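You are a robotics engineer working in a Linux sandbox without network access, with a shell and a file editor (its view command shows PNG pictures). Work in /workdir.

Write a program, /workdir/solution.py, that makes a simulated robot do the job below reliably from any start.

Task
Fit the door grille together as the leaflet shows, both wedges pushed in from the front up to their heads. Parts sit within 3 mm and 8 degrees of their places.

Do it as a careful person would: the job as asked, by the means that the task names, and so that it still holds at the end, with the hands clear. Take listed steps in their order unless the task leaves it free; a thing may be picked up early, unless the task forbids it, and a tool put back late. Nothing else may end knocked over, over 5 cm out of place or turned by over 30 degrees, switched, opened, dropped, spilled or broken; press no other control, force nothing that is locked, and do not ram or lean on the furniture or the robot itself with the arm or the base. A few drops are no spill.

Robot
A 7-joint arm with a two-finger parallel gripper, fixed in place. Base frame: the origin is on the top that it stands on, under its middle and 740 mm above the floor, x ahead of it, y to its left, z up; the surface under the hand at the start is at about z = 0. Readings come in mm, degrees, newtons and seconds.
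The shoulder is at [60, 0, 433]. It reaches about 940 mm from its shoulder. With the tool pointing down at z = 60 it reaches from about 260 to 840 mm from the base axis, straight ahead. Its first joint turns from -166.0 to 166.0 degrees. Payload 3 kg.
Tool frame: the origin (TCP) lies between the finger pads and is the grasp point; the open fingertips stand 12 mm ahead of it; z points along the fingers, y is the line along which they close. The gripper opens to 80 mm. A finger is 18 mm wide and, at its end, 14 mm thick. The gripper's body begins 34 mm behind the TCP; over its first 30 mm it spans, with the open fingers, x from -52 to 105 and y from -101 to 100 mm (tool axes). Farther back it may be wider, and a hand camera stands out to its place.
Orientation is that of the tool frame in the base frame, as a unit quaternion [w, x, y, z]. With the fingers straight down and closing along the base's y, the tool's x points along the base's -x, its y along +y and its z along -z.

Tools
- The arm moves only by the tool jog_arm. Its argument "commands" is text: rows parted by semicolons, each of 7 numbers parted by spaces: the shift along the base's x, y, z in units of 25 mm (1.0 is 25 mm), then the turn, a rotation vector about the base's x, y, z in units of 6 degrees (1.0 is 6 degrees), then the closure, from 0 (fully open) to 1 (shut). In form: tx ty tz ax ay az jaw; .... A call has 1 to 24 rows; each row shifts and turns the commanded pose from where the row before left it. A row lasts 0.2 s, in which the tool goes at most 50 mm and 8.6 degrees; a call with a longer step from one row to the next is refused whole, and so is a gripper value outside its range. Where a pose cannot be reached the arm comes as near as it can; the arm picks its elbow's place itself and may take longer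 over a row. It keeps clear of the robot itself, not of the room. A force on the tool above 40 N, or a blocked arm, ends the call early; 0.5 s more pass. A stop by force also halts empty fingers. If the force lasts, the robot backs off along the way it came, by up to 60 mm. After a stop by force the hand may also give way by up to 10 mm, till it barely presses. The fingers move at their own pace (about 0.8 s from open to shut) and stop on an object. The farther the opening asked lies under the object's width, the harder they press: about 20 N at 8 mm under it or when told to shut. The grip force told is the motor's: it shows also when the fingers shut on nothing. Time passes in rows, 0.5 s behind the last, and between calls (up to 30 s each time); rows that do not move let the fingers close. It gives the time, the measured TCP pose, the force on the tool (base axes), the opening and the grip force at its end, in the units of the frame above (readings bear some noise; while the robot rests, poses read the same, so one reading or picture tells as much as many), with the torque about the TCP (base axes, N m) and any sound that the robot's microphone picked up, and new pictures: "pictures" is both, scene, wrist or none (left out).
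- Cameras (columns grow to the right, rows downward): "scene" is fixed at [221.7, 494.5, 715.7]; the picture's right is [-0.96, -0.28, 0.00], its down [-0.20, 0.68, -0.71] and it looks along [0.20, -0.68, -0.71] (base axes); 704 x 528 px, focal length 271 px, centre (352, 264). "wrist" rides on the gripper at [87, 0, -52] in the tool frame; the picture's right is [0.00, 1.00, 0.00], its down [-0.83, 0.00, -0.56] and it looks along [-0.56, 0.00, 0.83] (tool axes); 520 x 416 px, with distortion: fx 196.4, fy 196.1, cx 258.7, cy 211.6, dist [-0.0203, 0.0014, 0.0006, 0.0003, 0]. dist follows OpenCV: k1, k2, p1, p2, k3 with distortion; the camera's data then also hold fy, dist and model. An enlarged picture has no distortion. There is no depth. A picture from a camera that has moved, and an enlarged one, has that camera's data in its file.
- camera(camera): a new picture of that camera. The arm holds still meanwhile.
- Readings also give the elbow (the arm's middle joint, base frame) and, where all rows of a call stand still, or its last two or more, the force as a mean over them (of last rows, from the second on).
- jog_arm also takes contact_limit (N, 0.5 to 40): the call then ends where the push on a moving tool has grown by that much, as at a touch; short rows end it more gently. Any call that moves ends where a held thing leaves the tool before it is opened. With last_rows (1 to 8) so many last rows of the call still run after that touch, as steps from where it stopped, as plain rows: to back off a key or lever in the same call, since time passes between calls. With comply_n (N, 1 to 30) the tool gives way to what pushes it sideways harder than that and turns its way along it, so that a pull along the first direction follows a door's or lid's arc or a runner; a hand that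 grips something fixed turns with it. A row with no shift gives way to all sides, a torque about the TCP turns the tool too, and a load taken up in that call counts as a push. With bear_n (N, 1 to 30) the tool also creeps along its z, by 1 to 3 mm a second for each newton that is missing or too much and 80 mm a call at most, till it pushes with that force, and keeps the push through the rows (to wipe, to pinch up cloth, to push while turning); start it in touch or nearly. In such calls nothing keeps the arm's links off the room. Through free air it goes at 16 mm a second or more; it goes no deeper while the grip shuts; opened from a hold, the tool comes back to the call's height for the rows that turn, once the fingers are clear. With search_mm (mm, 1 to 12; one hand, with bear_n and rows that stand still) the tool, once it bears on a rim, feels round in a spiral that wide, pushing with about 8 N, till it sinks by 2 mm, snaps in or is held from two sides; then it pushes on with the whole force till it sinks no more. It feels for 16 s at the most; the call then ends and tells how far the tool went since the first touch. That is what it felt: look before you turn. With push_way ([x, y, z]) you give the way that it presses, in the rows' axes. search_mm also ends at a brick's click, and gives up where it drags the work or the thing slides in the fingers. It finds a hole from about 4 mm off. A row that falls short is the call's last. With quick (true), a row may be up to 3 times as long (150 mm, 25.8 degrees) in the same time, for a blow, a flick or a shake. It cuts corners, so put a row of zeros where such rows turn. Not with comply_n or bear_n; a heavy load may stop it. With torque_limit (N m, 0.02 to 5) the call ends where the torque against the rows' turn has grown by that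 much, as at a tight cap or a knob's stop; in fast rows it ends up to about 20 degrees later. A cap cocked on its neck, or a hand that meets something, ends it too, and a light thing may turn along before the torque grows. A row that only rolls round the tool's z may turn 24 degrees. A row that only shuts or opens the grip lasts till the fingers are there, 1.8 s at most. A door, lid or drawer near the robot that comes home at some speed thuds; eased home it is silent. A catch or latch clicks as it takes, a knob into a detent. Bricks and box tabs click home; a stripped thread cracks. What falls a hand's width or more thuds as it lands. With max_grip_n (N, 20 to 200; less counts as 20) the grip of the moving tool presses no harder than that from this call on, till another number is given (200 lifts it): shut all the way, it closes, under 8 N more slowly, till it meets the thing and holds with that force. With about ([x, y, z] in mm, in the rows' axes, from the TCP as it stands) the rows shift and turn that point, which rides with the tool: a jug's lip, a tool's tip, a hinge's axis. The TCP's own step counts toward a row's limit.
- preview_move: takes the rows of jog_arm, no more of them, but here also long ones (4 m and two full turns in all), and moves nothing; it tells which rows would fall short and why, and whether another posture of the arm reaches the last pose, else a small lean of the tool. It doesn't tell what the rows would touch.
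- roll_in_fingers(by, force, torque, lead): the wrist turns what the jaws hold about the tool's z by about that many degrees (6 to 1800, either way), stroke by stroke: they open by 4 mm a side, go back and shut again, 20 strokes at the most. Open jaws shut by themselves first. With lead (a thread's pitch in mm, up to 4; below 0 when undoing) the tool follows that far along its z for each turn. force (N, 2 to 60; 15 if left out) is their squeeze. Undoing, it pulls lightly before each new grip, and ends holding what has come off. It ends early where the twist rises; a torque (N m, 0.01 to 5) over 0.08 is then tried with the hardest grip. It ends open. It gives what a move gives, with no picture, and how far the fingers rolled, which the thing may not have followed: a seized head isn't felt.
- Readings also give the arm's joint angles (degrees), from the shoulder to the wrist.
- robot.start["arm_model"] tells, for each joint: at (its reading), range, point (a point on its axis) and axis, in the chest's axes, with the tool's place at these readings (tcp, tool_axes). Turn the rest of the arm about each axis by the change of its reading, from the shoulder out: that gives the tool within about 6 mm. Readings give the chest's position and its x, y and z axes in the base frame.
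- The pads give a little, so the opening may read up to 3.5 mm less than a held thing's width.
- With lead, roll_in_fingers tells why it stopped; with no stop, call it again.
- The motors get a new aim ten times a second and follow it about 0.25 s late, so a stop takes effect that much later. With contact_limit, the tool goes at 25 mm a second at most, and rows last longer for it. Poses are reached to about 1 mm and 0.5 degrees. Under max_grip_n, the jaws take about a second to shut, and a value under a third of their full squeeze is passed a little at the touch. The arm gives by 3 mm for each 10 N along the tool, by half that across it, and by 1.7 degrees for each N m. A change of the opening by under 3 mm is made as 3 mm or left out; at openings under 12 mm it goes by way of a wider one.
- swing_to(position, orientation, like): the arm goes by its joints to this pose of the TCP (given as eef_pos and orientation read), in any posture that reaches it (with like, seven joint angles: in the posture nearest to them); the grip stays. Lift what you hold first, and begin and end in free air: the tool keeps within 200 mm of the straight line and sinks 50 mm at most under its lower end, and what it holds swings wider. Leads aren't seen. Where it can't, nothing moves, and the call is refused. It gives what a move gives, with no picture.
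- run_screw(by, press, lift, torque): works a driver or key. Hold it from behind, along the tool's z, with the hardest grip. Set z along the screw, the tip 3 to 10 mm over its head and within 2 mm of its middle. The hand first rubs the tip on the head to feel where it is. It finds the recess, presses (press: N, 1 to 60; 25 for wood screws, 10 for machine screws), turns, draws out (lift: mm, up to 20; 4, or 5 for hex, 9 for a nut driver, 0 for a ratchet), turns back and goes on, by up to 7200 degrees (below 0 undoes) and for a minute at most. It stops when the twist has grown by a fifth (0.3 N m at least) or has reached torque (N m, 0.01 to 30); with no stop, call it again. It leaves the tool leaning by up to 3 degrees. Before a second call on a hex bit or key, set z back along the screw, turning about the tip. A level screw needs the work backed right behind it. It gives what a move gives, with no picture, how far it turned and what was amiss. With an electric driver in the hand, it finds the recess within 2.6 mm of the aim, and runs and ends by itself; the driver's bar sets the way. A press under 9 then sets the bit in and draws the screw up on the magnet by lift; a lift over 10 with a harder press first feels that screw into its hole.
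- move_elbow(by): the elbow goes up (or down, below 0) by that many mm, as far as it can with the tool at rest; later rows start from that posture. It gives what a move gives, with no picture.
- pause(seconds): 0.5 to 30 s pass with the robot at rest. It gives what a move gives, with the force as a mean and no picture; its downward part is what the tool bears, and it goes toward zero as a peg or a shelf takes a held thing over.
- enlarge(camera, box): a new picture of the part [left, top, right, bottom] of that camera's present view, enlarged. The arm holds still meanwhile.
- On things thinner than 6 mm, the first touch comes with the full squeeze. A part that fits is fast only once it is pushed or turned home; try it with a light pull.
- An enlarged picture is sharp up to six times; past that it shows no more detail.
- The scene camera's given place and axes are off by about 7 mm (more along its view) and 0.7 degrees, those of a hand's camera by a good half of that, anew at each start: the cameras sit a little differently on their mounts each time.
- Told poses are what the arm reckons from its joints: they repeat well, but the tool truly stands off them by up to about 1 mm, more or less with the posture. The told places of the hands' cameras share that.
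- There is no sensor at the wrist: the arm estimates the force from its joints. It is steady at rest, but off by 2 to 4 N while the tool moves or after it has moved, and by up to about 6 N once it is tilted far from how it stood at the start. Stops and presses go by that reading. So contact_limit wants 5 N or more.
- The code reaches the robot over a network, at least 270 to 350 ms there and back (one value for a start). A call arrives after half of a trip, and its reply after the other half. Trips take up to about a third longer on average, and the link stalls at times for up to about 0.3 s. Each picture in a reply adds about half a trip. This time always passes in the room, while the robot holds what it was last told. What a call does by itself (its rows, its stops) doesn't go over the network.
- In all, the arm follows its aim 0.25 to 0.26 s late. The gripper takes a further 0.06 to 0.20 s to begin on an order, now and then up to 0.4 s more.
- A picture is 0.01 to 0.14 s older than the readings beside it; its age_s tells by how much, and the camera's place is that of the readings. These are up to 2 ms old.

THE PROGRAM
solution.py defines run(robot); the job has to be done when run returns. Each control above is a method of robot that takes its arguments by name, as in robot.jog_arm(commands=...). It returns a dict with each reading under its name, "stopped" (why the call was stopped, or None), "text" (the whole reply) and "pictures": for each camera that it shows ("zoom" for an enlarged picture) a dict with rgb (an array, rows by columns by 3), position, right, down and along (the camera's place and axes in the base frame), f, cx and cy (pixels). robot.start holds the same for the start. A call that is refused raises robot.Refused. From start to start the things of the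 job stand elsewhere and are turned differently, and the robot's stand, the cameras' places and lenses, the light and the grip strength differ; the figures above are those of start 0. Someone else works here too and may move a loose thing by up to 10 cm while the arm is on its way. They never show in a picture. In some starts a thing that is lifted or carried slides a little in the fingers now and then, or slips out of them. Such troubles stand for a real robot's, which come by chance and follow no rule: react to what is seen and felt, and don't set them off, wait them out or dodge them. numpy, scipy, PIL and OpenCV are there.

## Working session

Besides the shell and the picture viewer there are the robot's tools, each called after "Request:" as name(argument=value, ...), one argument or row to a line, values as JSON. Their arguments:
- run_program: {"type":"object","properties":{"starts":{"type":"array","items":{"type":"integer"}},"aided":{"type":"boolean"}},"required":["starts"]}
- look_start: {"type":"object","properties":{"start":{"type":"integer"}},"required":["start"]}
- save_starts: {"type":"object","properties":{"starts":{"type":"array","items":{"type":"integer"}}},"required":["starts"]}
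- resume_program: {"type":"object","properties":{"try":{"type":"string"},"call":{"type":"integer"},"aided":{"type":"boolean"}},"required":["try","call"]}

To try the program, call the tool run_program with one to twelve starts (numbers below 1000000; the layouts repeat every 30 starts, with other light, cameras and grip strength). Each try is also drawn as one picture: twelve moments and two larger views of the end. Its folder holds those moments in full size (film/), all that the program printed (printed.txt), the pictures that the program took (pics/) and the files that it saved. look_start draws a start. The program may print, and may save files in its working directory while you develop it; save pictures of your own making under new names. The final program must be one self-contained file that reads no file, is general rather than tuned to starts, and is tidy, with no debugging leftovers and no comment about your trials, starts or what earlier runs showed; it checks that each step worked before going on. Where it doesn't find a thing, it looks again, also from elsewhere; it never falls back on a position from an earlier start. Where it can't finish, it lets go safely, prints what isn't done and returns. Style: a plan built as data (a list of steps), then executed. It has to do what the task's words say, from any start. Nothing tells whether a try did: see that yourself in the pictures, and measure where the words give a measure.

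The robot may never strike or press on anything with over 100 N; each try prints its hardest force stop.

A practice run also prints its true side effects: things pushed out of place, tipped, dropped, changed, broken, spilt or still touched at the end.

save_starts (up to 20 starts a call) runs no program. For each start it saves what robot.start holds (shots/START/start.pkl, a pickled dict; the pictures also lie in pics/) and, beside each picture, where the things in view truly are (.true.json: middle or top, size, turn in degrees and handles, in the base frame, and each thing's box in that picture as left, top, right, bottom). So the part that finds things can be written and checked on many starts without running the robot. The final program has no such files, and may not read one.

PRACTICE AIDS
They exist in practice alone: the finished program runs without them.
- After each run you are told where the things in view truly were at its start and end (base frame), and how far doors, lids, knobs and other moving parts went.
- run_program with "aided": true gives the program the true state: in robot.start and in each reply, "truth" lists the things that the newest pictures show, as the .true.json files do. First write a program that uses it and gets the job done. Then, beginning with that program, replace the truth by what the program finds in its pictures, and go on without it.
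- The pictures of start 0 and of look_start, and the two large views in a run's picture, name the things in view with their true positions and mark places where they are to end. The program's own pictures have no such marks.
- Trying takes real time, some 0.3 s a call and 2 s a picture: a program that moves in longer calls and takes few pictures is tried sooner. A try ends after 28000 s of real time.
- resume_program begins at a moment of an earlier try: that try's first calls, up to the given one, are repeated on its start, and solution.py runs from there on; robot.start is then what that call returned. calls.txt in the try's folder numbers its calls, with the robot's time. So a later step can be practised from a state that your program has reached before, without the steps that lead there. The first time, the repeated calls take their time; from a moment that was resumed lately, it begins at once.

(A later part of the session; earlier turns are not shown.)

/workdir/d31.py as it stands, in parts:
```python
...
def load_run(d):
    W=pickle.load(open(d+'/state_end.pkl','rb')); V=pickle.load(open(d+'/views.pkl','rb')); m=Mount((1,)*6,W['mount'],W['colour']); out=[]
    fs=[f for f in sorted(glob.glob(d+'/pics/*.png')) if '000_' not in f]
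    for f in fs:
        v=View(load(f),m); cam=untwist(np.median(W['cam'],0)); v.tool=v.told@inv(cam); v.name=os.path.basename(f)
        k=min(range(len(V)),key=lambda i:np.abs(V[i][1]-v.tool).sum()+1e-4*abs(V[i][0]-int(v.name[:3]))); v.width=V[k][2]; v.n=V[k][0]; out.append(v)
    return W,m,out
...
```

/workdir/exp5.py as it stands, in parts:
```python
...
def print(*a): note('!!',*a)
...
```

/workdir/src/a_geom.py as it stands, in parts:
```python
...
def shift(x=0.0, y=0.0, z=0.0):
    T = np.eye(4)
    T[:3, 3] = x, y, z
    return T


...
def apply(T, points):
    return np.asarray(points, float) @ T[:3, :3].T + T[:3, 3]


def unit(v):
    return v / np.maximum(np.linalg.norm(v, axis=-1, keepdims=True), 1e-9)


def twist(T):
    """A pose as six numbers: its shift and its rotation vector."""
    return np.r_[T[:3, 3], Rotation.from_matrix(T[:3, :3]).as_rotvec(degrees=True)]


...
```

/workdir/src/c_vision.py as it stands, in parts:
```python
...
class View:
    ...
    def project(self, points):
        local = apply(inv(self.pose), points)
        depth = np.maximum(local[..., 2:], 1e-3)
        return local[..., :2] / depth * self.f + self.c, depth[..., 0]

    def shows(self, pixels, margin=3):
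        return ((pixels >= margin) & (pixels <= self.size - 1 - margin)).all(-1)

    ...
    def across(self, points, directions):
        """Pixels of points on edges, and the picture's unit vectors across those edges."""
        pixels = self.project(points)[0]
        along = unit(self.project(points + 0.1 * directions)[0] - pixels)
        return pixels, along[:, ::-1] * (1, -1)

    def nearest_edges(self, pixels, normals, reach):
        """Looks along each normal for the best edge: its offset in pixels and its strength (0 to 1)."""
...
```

View /workdir/pics/t.png

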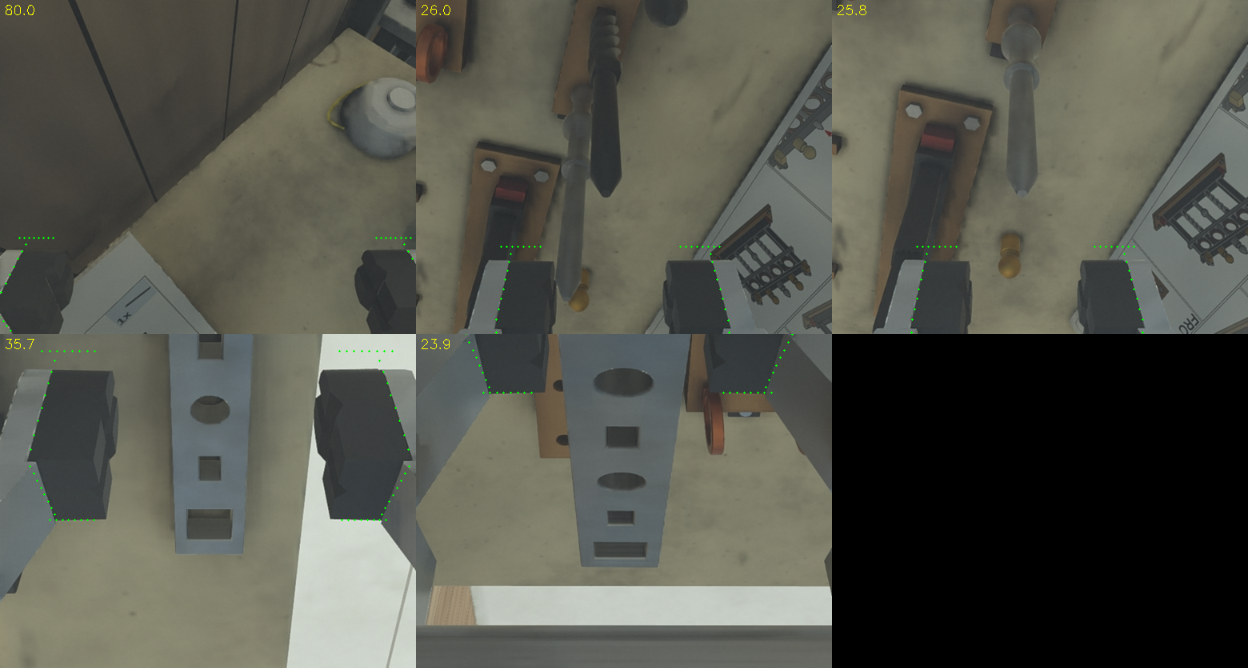

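```bash
cd /workdir; export OMP_NUM_THREADS=1 OPENBLAS_NUM_THREADS=1; cat > d32.py <<'E'
from d31 import *
def segs(w,p):
    y0,zt=p; P=[];D=[];K=[]; zb=-5.5
    for k in (1,-1):
        for j,(a,b) in enumerate((((8.75,3,zt),(8.75,11,zt)),((8.75,y0,8),(8.75,y0,zb+1.5)),((-8.75,2,zb),(-8.75,7,zb)))):
            a,b=(np.array([q[0],k*(w/2+q[1]),q[2]]) for q in (a,b)); P+=list(np.linspace(a,b,8)); D+=[unit(b-a)]*8; K+=[j]*8
    return np.array(P),np.array(D),np.array(K)
for d in ('runs/023_start0','runs/022_start10','runs/021_start10'):
    try: W,m,views=load_run(d)
    except Exception as e: print(d,e); continue
    M0=m.pose; x=np.r_[0,-1,-.5,9.4,9.7]
    def setm(x): m.pose=M0@shift(*x[:3])
    for reach in (2,1.5,1,.7,.5,.5,.5,.5):
        setm(x); obs=[]
        for v in views:
            P,D,K=segs(v.width/1,x[3:]); px,nr=v.across(apply(v.tool,P),D@v.tool[:3,:3].T); ok=v.shows(px)
            if ok.sum()<20: continue
            s=v.f[0]/100; off,st=v.nearest_edges(px[ok],nr[ok],max(reach*s,1.5)); obs.append((v,ok,px[ok]+nr[ok]*off[:,None],nr[ok],st,s,K[ok]))
        def res(x):
            setm(x); return np.concatenate([((v.project(apply(v.tool,segs(v.width,x[3:])[0][ok]))[0]-t)*n).sum(1)/s*st for v,ok,t,n,st,s,_ in obs])
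        x=least_squares(res,x,loss='cauchy',f_scale=reach/3).x; r=res(x); K=np.concatenate([o[6] for o in obs])
    print(d,twist(M0),x,len(obs),[round(float(np.median(abs(r[K==j]))),2) for j in range(3)],sorted({round(o[0].width) for o in obs}))
E
python d32.py
```

```text
runs/023_start0 [-2.08  0.39  4.21  0.14 -0.13  0.09] [-0.07 -0.76  0.33  9.43  9.68] 30 [0.09, 0.04, 0.05] [0, 10, 24, 26, 36, 80]
runs/022_start10 [-2.03  1.2   0.86  0.13 -0.12 -0.29] [ 0.05 -0.56  0.98  9.44  9.65] 27 [0.1, 0.06, 0.05] [8, 12, 18, 19, 26, 28, 32, 33, 40]Traceback (most recent call last):
  File "/workdir/d32.py", line 21, in <module>
    x=least_squares(res,x,loss='cauchy',f_scale=reach/3).x; r=res(x); K=np.concatenate([o[6] for o in obs])
      ~~~~~~~~~~~~~^^^^^^^^^^^^^^^^^^^^^^^^^^^^^^^^^^^^^
    return func(*args, **kwargs)
    vector_fun = VectorFunction(
        fun_wrapped,
    ...<6 lines>...
        workers=workers
    )
    self._update_fun()
    ~~~~~~~~~~~~~~~~^^
    self.f = self.fun_wrapped(xp_copy(self.x))
             ~~~~~~~~~~~~~~~~^^^^^^^^^^^^^^^^^
    return np.atleast_1d(self.fun(x))
                         ~~~~~~~~^^^
    return self.f(x, *self.args, **self.kwargs)
           ~~~~~~^^^^^^^^^^^^^^^^^^^^^^^^^^^^^^
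  File "/workdir/d32.py", line 20, in res
    setm(x); return np.concatenate([((v.project(apply(v.tool,segs(v.width,x[3:])[0][ok]))[0]-t)*n).sum(1)/s*st for v,ok,t,n,st,s,_ in obs])
                    ~~~~~~~~~~~~~~^^^^^^^^^^^^^^^^^^^^^^^^^^^^^^^^^^^^^^^^^^^^^^^^^^^^^^^^^^^^^^^^^^^^^^^^^^^^^^^^^^^^^^^^^^^^^^^^^^^^^^^^^
ValueError: need at least one array to concatenate
```

```bash
cd /workdir && wc -l src/*.py && cat mk.sh build.sh lg.sh ed.py
```

```text
  165 src/a_geom.py
   85 src/b_shapes.py
  236 src/c_vision.py
  147 src/d_kin.py
  109 src/e_arm.py
  152 src/f_find.py
  147 src/g_kinds.py
  299 src/h_bench.py
   81 src/i_choose.py
  282 src/j_job.py
 1703 total
#!/bin/bash
# mk.sh [state.pkl] : dev build, optionally resuming from a saved state
cd /workdir
python - "$@" <<'PY'
import sys,pickle
if len(sys.argv)>1:
    d=open(sys.argv[1],'rb').read(); W=pickle.loads(d); print('resume at call',W['n'])
    import zlib,base64; s=f"import zlib,base64\nRESUME=zlib.decompress(base64.b64decode({base64.b64encode(zlib.compress(d))!r}))\n"
else: s='RESUME=None\n'
open('resume_.py','w').write(s)
PY
./build.sh exp5.py resume_.py
#!/bin/bash
cd /workdir; cat src/*.py "$@" > solution.py; python -m py_compile solution.py && wc -l solution.py
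#!/bin/bash
grep -v "^  File\|^    \|^Trace\|^<run" /workdir/runs/$1/log.txt | awk -v a=${2:-0} -v b=${3:-9999} '$1>=a && $1<=b' | cut -c1-190
def sub(p,a,b,new):
    p='/workdir/src/'+p; s=open(p).read(); assert s.count(a)>=1,a; i=s.index(a); j=s.index(b,i) if b else len(s); open(p,'w').write(s[:i]+new+s[j:])
def rep(p,a,new):
    p='/workdir/src/'+p; s=open(p).read(); assert s.count(a)==1,(s.count(a),a); open(p,'w').write(s.replace(a,new))
```

```bash
cd /workdir && cat src/a_geom.py src/b_shapes.py src/c_vision.py
```

```text
import math
from collections import Counter
from dataclasses import dataclass, field, replace
from functools import cached_property
from itertools import islice, product, zip_longest

import cv2
import numpy as np
from scipy.spatial import ConvexHull, cKDTree
from scipy.spatial.transform import Rotation

# ---------------------------------------------------------------------------
# Rigid poses: 4 x 4 matrices, millimetres and degrees
# ---------------------------------------------------------------------------

X, Y, Z = np.eye(3)


def shift(x=0.0, y=0.0, z=0.0):
    T = np.eye(4)
    T[:3, 3] = x, y, z
    return T


def turn(axis, degrees=1.0):
    T = np.eye(4)
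    T[:3, :3] = Rotation.from_rotvec(np.asarray(axis, float) * degrees, degrees=True).as_matrix()
    return T


def inv(T):
    out = np.eye(4)
    out[:3, :3] = T[:3, :3].T
    out[:3, 3] = -T[:3, :3].T @ T[:3, 3]
    return out


def apply(T, points):
    return np.asarray(points, float) @ T[:3, :3].T + T[:3, 3]


def unit(v):
    return v / np.maximum(np.linalg.norm(v, axis=-1, keepdims=True), 1e-9)


def twist(T):
    """A pose as six numbers: its shift and its rotation vector."""
    return np.r_[T[:3, 3], Rotation.from_matrix(T[:3, :3]).as_rotvec(degrees=True)]


def untwist(six):
    return shift(*six[:3]) @ turn(six[3:])


def yaw_of(T):
    return math.degrees(math.atan2(T[1, 0], T[0, 0]))


def way_between(a, b):
    """The shift and the rotation vector, in the base's axes, that take pose a to pose b."""
    return np.r_[(b - a)[:3, 3], Rotation.from_matrix(b[:3, :3] @ a[:3, :3].T).as_rotvec(degrees=True)]


def apart(a, b):
    """How many millimetres and degrees lie between two poses."""
    return np.linalg.norm(way_between(a, b).reshape(2, 3), axis=1)


def angle(a, b):
    return math.degrees(math.acos(np.clip(unit(a) @ unit(b), -1, 1)))


# ---------------------------------------------------------------------------
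# Shapes: edges to match with pictures, convex pieces that hide and block
# ---------------------------------------------------------------------------

def rect(sx, sy, z, x=0.0, y=0.0):
    return [(x + i * sx / 2, y + j * sy / 2, z) for i, j in ((1, -1), (1, 1), (-1, 1), (-1, -1))]


def circle(d, z, x=0.0, y=0.0, n=24):
    a = np.arange(n) * 2 * np.pi / n
    return np.c_[x + d / 2 * np.cos(a), y + d / 2 * np.sin(a), np.full(n, z)]


class Shape:
    """A rigid body, put together from lofted pieces and from outlines on their faces."""

    def __init__(self):
        self.edges = np.zeros((0, 4, 3))    # start, end and the normals of the two faces
        self.pieces = []                    # corner points and planes of each convex piece
        self.skin = np.zeros((0, 2, 3))     # point and normal
        self.paint = np.zeros(0, int)       # colour class of each skin point

    def _add_edges(self, *columns):
        edges = np.stack(np.broadcast_arrays(*columns), -2).reshape(-1, 4, 3)
        self.edges = np.concatenate([self.edges, edges])

    def loft(self, rings, paint, at=np.eye(4), edged=True):
        """Joins cross sections, each listed anticlockwise, from the bottom up."""
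        rings = apply(at, np.array(rings, float))
        after = np.roll(rings, -1, 1)
        side = unit(np.cross(after[1:] - rings[:-1], rings[1:] - after[:-1]))
        caps = [sign * unit(np.cross(rings[i], after[i]).sum(0)) for i, sign in ((0, -1), (-1, 1))]
        caps = [np.broadcast_to(c, rings[:1].shape) for c in caps]
        faces = np.concatenate([caps[0], side, caps[1]])
        if edged:
            self._add_edges(rings[:-1], rings[1:], np.roll(side, 1, 1), side)
            self._add_edges(rings, after, faces[:-1], faces[1:])
        for low, high in zip(rings[:-1], rings[1:]):
            if abs((high - low).mean(0) @ caps[1][0, 0]) > 0.2:
                corners = np.concatenate([low, high])
                self.pieces.append((corners, np.unique(ConvexHull(corners).equations.round(4), axis=0)))
        middles = rings.mean(1, keepdims=True) + 0 * rings
        lower = np.concatenate([middles[:1], rings])
        upper = np.concatenate([rings, middles[-1:]])
        self._add_skin(lower, upper, faces, paint)
        return self

    def _add_skin(self, lower, upper, normals, paint):
        quads = np.stack([lower, np.roll(lower, -1, 1), upper, np.roll(upper, -1, 1)], 2).reshape(-1, 4, 3)
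        area = np.linalg.norm(np.cross(quads[:, 3] - quads[:, 0], quads[:, 2] - quads[:, 1]), axis=1) / 2
        which = np.searchsorted(np.cumsum(area), np.arange(4, area.sum(), 8))
        u, v = (0.1 + 0.8 * ((np.arange(len(which)) * k) % 1)[:, None] for k in (0.7549, 0.5698))
        q = quads[which]
        points = (q[:, 0] * (1 - u) + q[:, 1] * u) * (1 - v) + (q[:, 2] * (1 - u) + q[:, 3] * u) * v
        self.skin = np.concatenate([self.skin, np.stack([points, normals.reshape(-1, 3)[which]], 1)])
        self.paint = np.r_[self.paint, np.full(len(which), paint)]

    def box(self, sx, sy, z0, z1, paint, x=0.0, y=0.0, **how):
        return self.loft([rect(sx, sy, z0, x, y), rect(sx, sy, z1, x, y)], paint, **how)

    def turned(self, profile, paint, **how):
        """A body of revolution from its (diameter, height) profile."""
        return self.loft([circle(d, z) for d, z in profile], paint, **how)

    def outline(self, points, normal, at=np.eye(4)):
        """The rim of a hole in a flat face."""
        points, normal = apply(at, points), at[:3, :3] @ normal
        self._add_edges(points, np.roll(points, -1, 0), normal, normal * (1 + 1e-3))
        return self

    @cached_property
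    def corners(self):
        return np.concatenate([corners for corners, _ in self.pieces])

    @cached_property
    def bounds(self):
        return np.array([self.corners.min(0), self.corners.max(0)])

    @cached_property
    def middle(self):
        return self.bounds.mean(0)

    @cached_property
    def spheres(self):
        """Middle and radius of a ball around each piece."""
        return np.array([(*c.mean(0), np.linalg.norm(c - c.mean(0), axis=1).max()) for c, _ in self.pieces])

    @cached_property
    def cloud(self):
        """Points spread over the surface, with the outermost corners among them."""
        spacing = 5 if np.ptp(self.bounds, axis=0).max() < 350 else 12
        points = np.concatenate([self.corners[ConvexHull(self.corners).vertices], self.corners, self.skin[:, 0]])
        return points[np.unique(np.round(points / spacing), axis=0, return_index=True)[1]]


# ---------------------------------------------------------------------------
# The kit. Each shape stands on its origin; the grille's front is the frame's -y
# ---------------------------------------------------------------------------

TABLE, WOOD, DARK, GREY, COPPER, BRASS, PAPER = range(7)
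POST, PITCH = 102, 50                       # from the grille's middle to a post, and from picket to picket
BAR, LEDGE, SHOULDER, POST_TOP = 34, 114.2, 162.2, 195.5    # heights on the frame
RAIL = 8                                    # thickness of a rail


def frame_shape():
    shape = Shape().box(305.6, 71, 0.5, 10, WOOD).box(236, 27.7, 10, BAR, DARK)
    for side in (-1, 1):
        x = side * POST
        shape.box(11.6, 25.3, 10, 26.2, COPPER, x=side * 123.8)
        shape.loft([rect(sx, sy, z, x) for sx, sy, z in (
            (17.3, 17.3, BAR), (17.3, 17.3, LEDGE), (13.8, 13.8, LEDGE), (13.8, 13.8, SHOULDER),
            (13.9, 7.9, SHOULDER), (13.9, 7.9, 188), (5, 3, POST_TOP))], DARK)
        for face in (-1, 1):
            slot = [(x + dx, face * 3.95, z) for dx, z in ((-3, 169), (3, 169), (3, 182.2), (-3, 182.2))]
            shape.outline(slot, face * Y)
    for k in (-1, 0, 1):
        shape.outline(circle(10.7, BAR, k * PITCH), Z)
    return shape


def rail_shape(width, post_hole, slots, paint):
    shape = Shape().box(236, width, 0, RAIL, paint)
    for z, normal in ((0, -Z), (RAIL, Z)):
        for k in (-1, 1):
            shape.outline(rect(15.5, post_hole, z, k * POST), normal)
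        for k in (-1, 0, 1):
            shape.outline(circle(11.5, z, k * PITCH), normal)
        for k in slots:
            shape.outline(rect(11, 7, z, k * PITCH), normal)
    return shape


def picket_shape(paint):
    peg = [(8, 0), (10, 1.5), (10, 22)]
    return Shape().turned(peg, paint).turned([(10, 101.6), (10, 166), (2.6, 174)], paint)


def ring_shape():
    upright = shift(z=25.8) @ turn(X, 90)
    shape = Shape().turned([(35.3, -4.1), (37.3, -3.1), (37.3, 3.1), (35.3, 4.1)], COPPER, at=upright)
    hollow = np.linalg.norm(shape.skin[:, 0, ::2] - (0, 25.8), axis=1) < 15
    shape.skin, shape.paint = shape.skin[~hollow], shape.paint[~hollow]
    for face in (-1, 1):
        shape.outline(circle(28.6, face * 4.1), face * Z, upright)
    return shape.box(18, 9.5, 7, 10, COPPER).loft([rect(8, 4, 0), rect(10, 6, 1.5), rect(10, 6, 7)], COPPER)


def wedge_shape():
    tongue = [rect(width, top - bottom, y, 0, -(top + bottom) / 2)
              for width, bottom, top, y in ((4.9, 0, 11.8, -5.3), (4.9, 0, 8, 20), (2, 1, 6, 25))]
    return Shape().box(12, 19.7, 0, 19, BRASS, y=-15.15).loft(tongue, BRASS, at=turn(X, -90))


def ball_shape():
    ball = [(21.6 * math.cos(a), 31.5 + 10.8 * math.sin(a)) for a in np.radians([*range(-60, 90, 15), 87])]
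    return Shape().turned([(19, 0), (19, 18), (14.5, 18), *ball], BRASS)


FRAME = frame_shape()
RACK = Shape().box(149.5, 36, 0, 30, WOOD).box(190, 22, 0, 3, DARK)
TRAY = Shape().box(120, 90, 0, 14, WOOD).box(160, 22, 0, 3, DARK)
REST = Shape().box(158, 15.5, 0, 6, WOOD).box(12, 105, 0, 12, WOOD, x=-85).box(12, 105, 0, 12, WOOD, x=85)
LEAFLET = Shape().loft([rect(420, 3, 0, y=-95), rect(420, 3, 265, y=53.5)], PAPER)
TWISTED = (picket_shape(DARK).box(11.9, 11.9, 22, 28, DARK).box(11.9, 11.9, 94, 101.6, DARK)
           .turned([(14, 28), (14, 94)], DARK, edged=False))
BEADED = picket_shape(GREY).turned([(15.9, 22), (15.9, 25.5), (11.9, 31), (11.9, 52.5), (20.9, 58.4), (20.9, 63.6),
                                    (11.9, 70.8), (11.9, 93.3), (15.9, 97.6), (15.9, 101.6)], GREY)
SLOTTED = rail_shape(24, 15.5, (-1.5, -0.5, 0.5, 1.5), GREY)
CAP = rail_shape(28, 9.3, (), DARK)
RING = ring_shape()
WEDGE = wedge_shape()
BALL = ball_shape()
BUD = Shape().turned([(19, 0), (19, 18), (15.3, 18), (10.5, 23.6), (15.7, 25.7), (19, 27), (17.8, 33), (10.2, 40.8),
                      (4, 44)], GREY)
STAND = (Shape().box(347, 347, 72, 100, DARK, x=-21.5, y=38.5).turned([(230, 0), (230, 72)], DARK)
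         .turned([(190, 100), (190, 150), (130, 240), (130, 500)], PAPER, at=shift(45)))
BODY = Shape().turned([(190, 150), (190, 620)], PAPER, at=shift(45))     # the robot keeps its swings well off itself


# ---------------------------------------------------------------------------
# Pictures and the fitting of shapes to them
# ---------------------------------------------------------------------------

PIXEL_ORIGIN = 0.5
EDGE_CONTRAST = 0.06
HUES = np.array([0, 1, 2, 2, 3, 4, 2])      # paints of one hue differ in brightness alone
COLOURS = np.array([                        # mean and spread of each paint's colour, relative to the table's
    [(-0.05, 0.00, 0.005), (0.22, 0.022, 0.030)],
    [(-0.29, 0.115, -0.045), (0.22, 0.040, 0.060)],
    [(-0.53, -0.035, 0.135), (0.20, 0.030, 0.040)],
    [(-0.28, -0.030, 0.100), (0.28, 0.030, 0.038)],
    [(-0.38, 0.29, 0.00), (0.25, 0.080, 0.100)],
    [(-0.15, 0.14, -0.27), (0.35, 0.050, 0.105)],
    [(0.12, -0.04, 0.10), (0.17, 0.030, 0.035)]], np.float32)


@dataclass(eq=False)
class Thing:
    """A shape at a pose. slack is how far the pose may be off, along and about the axes of pivot."""
    name: str
    shape: Shape
    pose: np.ndarray
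    slack: tuple = (0, 0, 0, 0, 0, 0)
    pivot: np.ndarray = field(default_factory=lambda: np.eye(4))

    @property
    def middle(self):
        return apply(self.pose, self.shape.middle)

    @property
    def corners(self):
        return apply(self.pose, self.shape.corners)

    @property
    def cloud(self):
        return apply(self.pose, self.shape.cloud)


@dataclass(eq=False)
class Mount:
    """How a camera truly sits, in the axes of its told place, and in what colour it shows the table."""
    slack: tuple
    pose: np.ndarray = field(default_factory=lambda: np.eye(4))
    table_colour: np.ndarray = None
    pivot = np.eye(4)


class View:
    """A picture, freed from distortion, with its camera. hand lists what of the robot is in view."""

    def __init__(self, picture, mount, hand=()):
        rgb = np.ascontiguousarray(picture["rgb"])
        self.f = np.array([picture["f"], picture.get("fy", picture["f"])], float)
        self.c = np.array([picture["cx"], picture["cy"]], float) - PIXEL_ORIGIN
        if picture.get("dist") is not None:
            K = np.array([[self.f[0], 0, self.c[0]], [0, self.f[1], self.c[1]], [0, 0, 1]])
            rgb = cv2.undistort(rgb, K, np.array(picture["dist"], float))
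        self.rgb, self.mount, self.hand = rgb, mount, list(hand)
        self.size = np.array(rgb.shape[1::-1])
        self.told = shift(*picture["position"])
        self.told[:3, :3] = Rotation.from_matrix(
            np.array([picture["right"], picture["down"], picture["along"]], float).T).as_matrix()
        self.tone = np.log(cv2.GaussianBlur(rgb.astype(np.float32), (0, 0), 0.8) + 25)

    @property
    def pose(self):
        return self.told @ self.mount.pose

    @cached_property
    def colours(self):
        """Brightness, redness and blueness of each pixel."""
        red, green, blue = np.log(cv2.GaussianBlur(self.rgb.astype(np.float32), (0, 0), 0.8) + 10).transpose(2, 0, 1)
        return np.dstack([(red + green + blue) / 3, red - green, blue - green])

    @cached_property
    def paints(self):
        """For each paint a picture that tells, from 0 to 1, how well each pixel suits it."""
        colours = self.colours - self.mount.table_colour
        table = (np.abs(colours) < (0.4, 0.025, 0.035)).all(2)
        if table.mean() > 0.1:
            colours[..., 0] -= np.median(colours[table, 0])
        colours = colours.clip((-0.7, -1, -0.32), (1, 0.3, 1)).astype(np.float32)
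        likeness = np.array([np.exp(-0.5 * (((colours - mean) / spread) ** 2).sum(2)) for mean, spread in COLOURS])
        rivals = np.tensordot(HUES[:, None] != HUES, likeness, 1)
        return (likeness / (likeness + rivals + 0.03)).astype(np.float32)

    def index(self, points):
        """Row and column of the pixel that shows each point; those out of sight get the picture's border."""
        camera = np.c_[np.diag([*self.f, 0])[:, :2], [*self.c + 0.5, 1]] @ inv(self.pose)[:3]
        u, v, depth = np.tensordot(camera[:, :3].astype(np.float32), points.astype(np.float32), (1, -1)) + (
            camera[:, 3].astype(np.float32).reshape(3, *[1] * (points.ndim - 1)))
        depth = depth.clip(1e-3)
        return (v / depth).clip(0, self.size[1] - 1).astype(int), (u / depth).clip(0, self.size[0] - 1).astype(int)

    def unexplained(self, things):
        """A mask of the pixels that show none of these things, without the picture's border."""
        mask = np.pad(np.ones(self.size[::-1] - 4, np.uint8), 2)
        for thing in [*things, *self.hand]:
            for corners, _ in thing.shape.pieces:
                pixels, depth = self.project(apply(thing.pose, corners))
                if depth.min() > 5:
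                    cv2.fillConvexPoly(mask, cv2.convexHull(pixels.round().astype(np.int32)), 0)
        return mask.astype(np.float32)

    def project(self, points):
        local = apply(inv(self.pose), points)
        depth = np.maximum(local[..., 2:], 1e-3)
        return local[..., :2] / depth * self.f + self.c, depth[..., 0]

    def shows(self, pixels, margin=3):
        return ((pixels >= margin) & (pixels <= self.size - 1 - margin)).all(-1)

    def box_around(self, points):
        """The part of the picture to enlarge for these points, or None where they fill most of it."""
        pixels = self.project(points)[0].clip(0, self.size)
        share = max(((np.ptp(pixels, axis=0) + 16) / self.size).max(), 1 / 6)
        if share > 0.8:
            return None
        corner = ((pixels.min(0) + pixels.max(0) - share * self.size) / 2).clip(0, (1 - share) * self.size)
        return [round(v) for v in (*corner, *(corner + share * self.size))]

    def on_plane(self, pixels, z):
        rays = np.concatenate([(pixels - self.c) / self.f, np.ones_like(pixels[..., :1])], -1) @ self.pose[:3, :3].T
        return self.pose[:3, 3] + rays * ((z - self.pose[2, 3]) / np.minimum(rays[..., 2:], -1e-3))

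    def hidden(self, points, things):
        """Which points have a piece of one of these things between them and the camera."""
        out = np.zeros(len(points), bool)
        for thing in [*things, *self.hand]:
            back = inv(thing.pose)
            eye, ends = apply(back, self.pose[:3, 3]), apply(back, points)
            to_pieces, radii = thing.shape.spheres[:, :3] - eye, thing.shape.spheres[:, 3]
            grazed = (to_pieces ** 2).sum(1) - (unit(ends - eye) @ to_pieces.T) ** 2 < radii ** 2
            for k in np.flatnonzero(grazed.any(0)):
                near, planes = np.flatnonzero(grazed[:, k] & ~out), thing.shape.pieces[k][1]
                start = planes[:, :3] @ eye + planes[:, 3] + 0.3
                slope = (ends[near] - eye) @ planes[:, :3].T
                cut = -start / np.where(np.abs(slope) < 1e-9, 1e-9, slope)
                enter = np.where(slope < 0, cut, 0).max(1, initial=0)
                out[near] = enter < np.where(slope >= 0, cut, 1).min(1, initial=1)
        return out

    def contour(self, thing, others=(), spacing=5.0):
        """Evenly spread points on the edges of a thing that should show, with their directions.

        Both are in the thing's own frame; the third result tells which lie on its outline."""
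        a, b, n1, n2 = thing.shape.edges.transpose(1, 0, 2)
        to_eye = apply(inv(thing.pose), self.pose[:3, 3]) - a
        s1, s2 = (n1 * to_eye).sum(1), (n2 * to_eye).sum(1)
        rim = (s1 > 0) != (s2 > 0)
        bend = (n1 * n2).sum(1)
        live = np.flatnonzero(rim | ((s1 > 0) & ((bend < 0.87) | (bend > 1.0005))))
        sight = unit(to_eye[live])
        length = np.linalg.norm(np.cross(b[live] - a[live], sight), axis=1)
        length *= self.f[0] / np.linalg.norm(to_eye[live] - (b[live] - a[live]) / 2, axis=1)
        ends = np.cumsum(length)
        along = np.arange(spacing / 2, length.sum(), spacing)
        k = np.minimum(np.searchsorted(ends, along), len(live) - 1)
        part, k = 1 - (ends[k] - along) / length[k], live[k]
        points = a[k] + (b[k] - a[k]) * part[:, None]
        world = apply(thing.pose, points)
        keep = np.flatnonzero(self.shows(self.project(world)[0]))
        keep = keep[~self.hidden(world[keep], [thing, *others])]
        return points[keep], unit(b[k] - a[k])[keep], rim[k][keep]

    def across(self, points, directions):
        """Pixels of points on edges, and the picture's unit vectors across those edges."""
        pixels = self.project(points)[0]
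        along = unit(self.project(points + 0.1 * directions)[0] - pixels)
        return pixels, along[:, ::-1] * (1, -1)

    def nearest_edges(self, pixels, normals, reach):
        """Looks along each normal for the best edge: its offset in pixels and its strength (0 to 1)."""
        n = int(np.clip(np.ceil(np.max(reach)), 2, 40))
        steps = np.arange(-n - 2, n + 3)
        line = pixels[:, None] + normals[:, None] * steps[:, None]
        beside = (normals[:, ::-1] * (1.5, -1.5))[:, None]
        profile = sum(cv2.remap(self.tone, (line + k * beside).astype(np.float32), None, cv2.INTER_LINEAR,
                                borderMode=cv2.BORDER_REPLICATE) for k in (-1, 0, 1)) / 3
        slope = np.linalg.norm(profile[:, 2:] - profile[:, :-2], axis=2)
        left, mid, right = slope[:, :-2], slope[:, 1:-1], slope[:, 2:]
        offset = steps[2:-2] + 0.5 * (right - left) / np.maximum(2 * mid - left - right, 1e-6)
        strength = ((mid > left) & (mid >= right)) * mid ** 2 / (mid ** 2 + EDGE_CONTRAST ** 2)
        best = np.argmax(strength * np.exp(-2 * (offset / np.reshape(reach, (-1, 1))) ** 2), 1)
        rows = np.arange(len(best))
        return offset[rows, best].clip(-n, n), strength[rows, best]


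def match(view, thing, others, reach_mm, spacing=5.0):
    """Pairs a thing's edges with a picture's: points, gradients, offsets (pixels) and weights."""
    points, directions, _ = view.contour(thing, others, spacing)
    if not len(points):
        return None
    points = apply(thing.pose, points)
    pixels, normals = view.across(points, directions @ thing.pose[:3, :3].T)
    local = apply(inv(view.pose), points)
    scale = view.f[0] / local[:, 2]
    reach = np.maximum(reach_mm * scale, 1.5)
    offset, strength = view.nearest_edges(pixels, normals, reach)
    gradient = np.c_[normals, -(normals * local[:, :2]).sum(1) / local[:, 2]] * scale[:, None]
    weight = strength * np.maximum(1 - (offset / reach) ** 2, 0) ** 2
    return points, gradient @ view.pose[:3, :3].T, offset, weight


def jacobian(pose, points, gradient):
    """How the offsets change as a frame shifts along and turns about its own axes."""
    R = pose[:3, :3]
    return np.c_[gradient @ R, np.cross(points - pose[:3, 3], gradient) @ R * math.pi / 180]


def fit(things, views, others=(), mounts=(), reaches=(3, 2, 1.5, 1, 0.7, 0.5, 0.5), spacing=5.0):
    """Moves things, and the mounts given, within their slack until their edges lie on the pictures'."""
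    free = [*things, *mounts]
    column = {id(item): 6 * i for i, item in enumerate(free)}
    origins = [item.pose @ item.pivot for item in free]
    stiffness = 1 / np.maximum(np.concatenate([item.slack for item in free]), 1e-4) ** 2
    for reach in reaches:
        H = np.diag(stiffness)
        g = -stiffness * np.concatenate([twist(inv(o) @ item.pose @ item.pivot) for o, item in zip(origins, free)])
        for view in views:
            for thing in things:
                found = match(view, thing, [t for t in (*things, *others) if t is not thing], reach, spacing)
                if found is None:
                    continue
                points, gradient, offset, weight = found
                J = np.zeros((len(points), len(g)))
                J[:, column[id(thing)]:][:, :6] = jacobian(thing.pose @ thing.pivot, points, gradient)
                if view.mount in mounts:
                    J[:, column[id(view.mount)]:][:, :6] = -jacobian(view.pose, points, gradient)
                H += J.T @ (J * weight[:, None])
                g += J.T @ (offset * weight)
        for item, step in zip(free, np.linalg.solve(H, g).reshape(-1, 6)):
            item.pose = item.pose @ item.pivot @ untwist(step) @ inv(item.pivot)
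```

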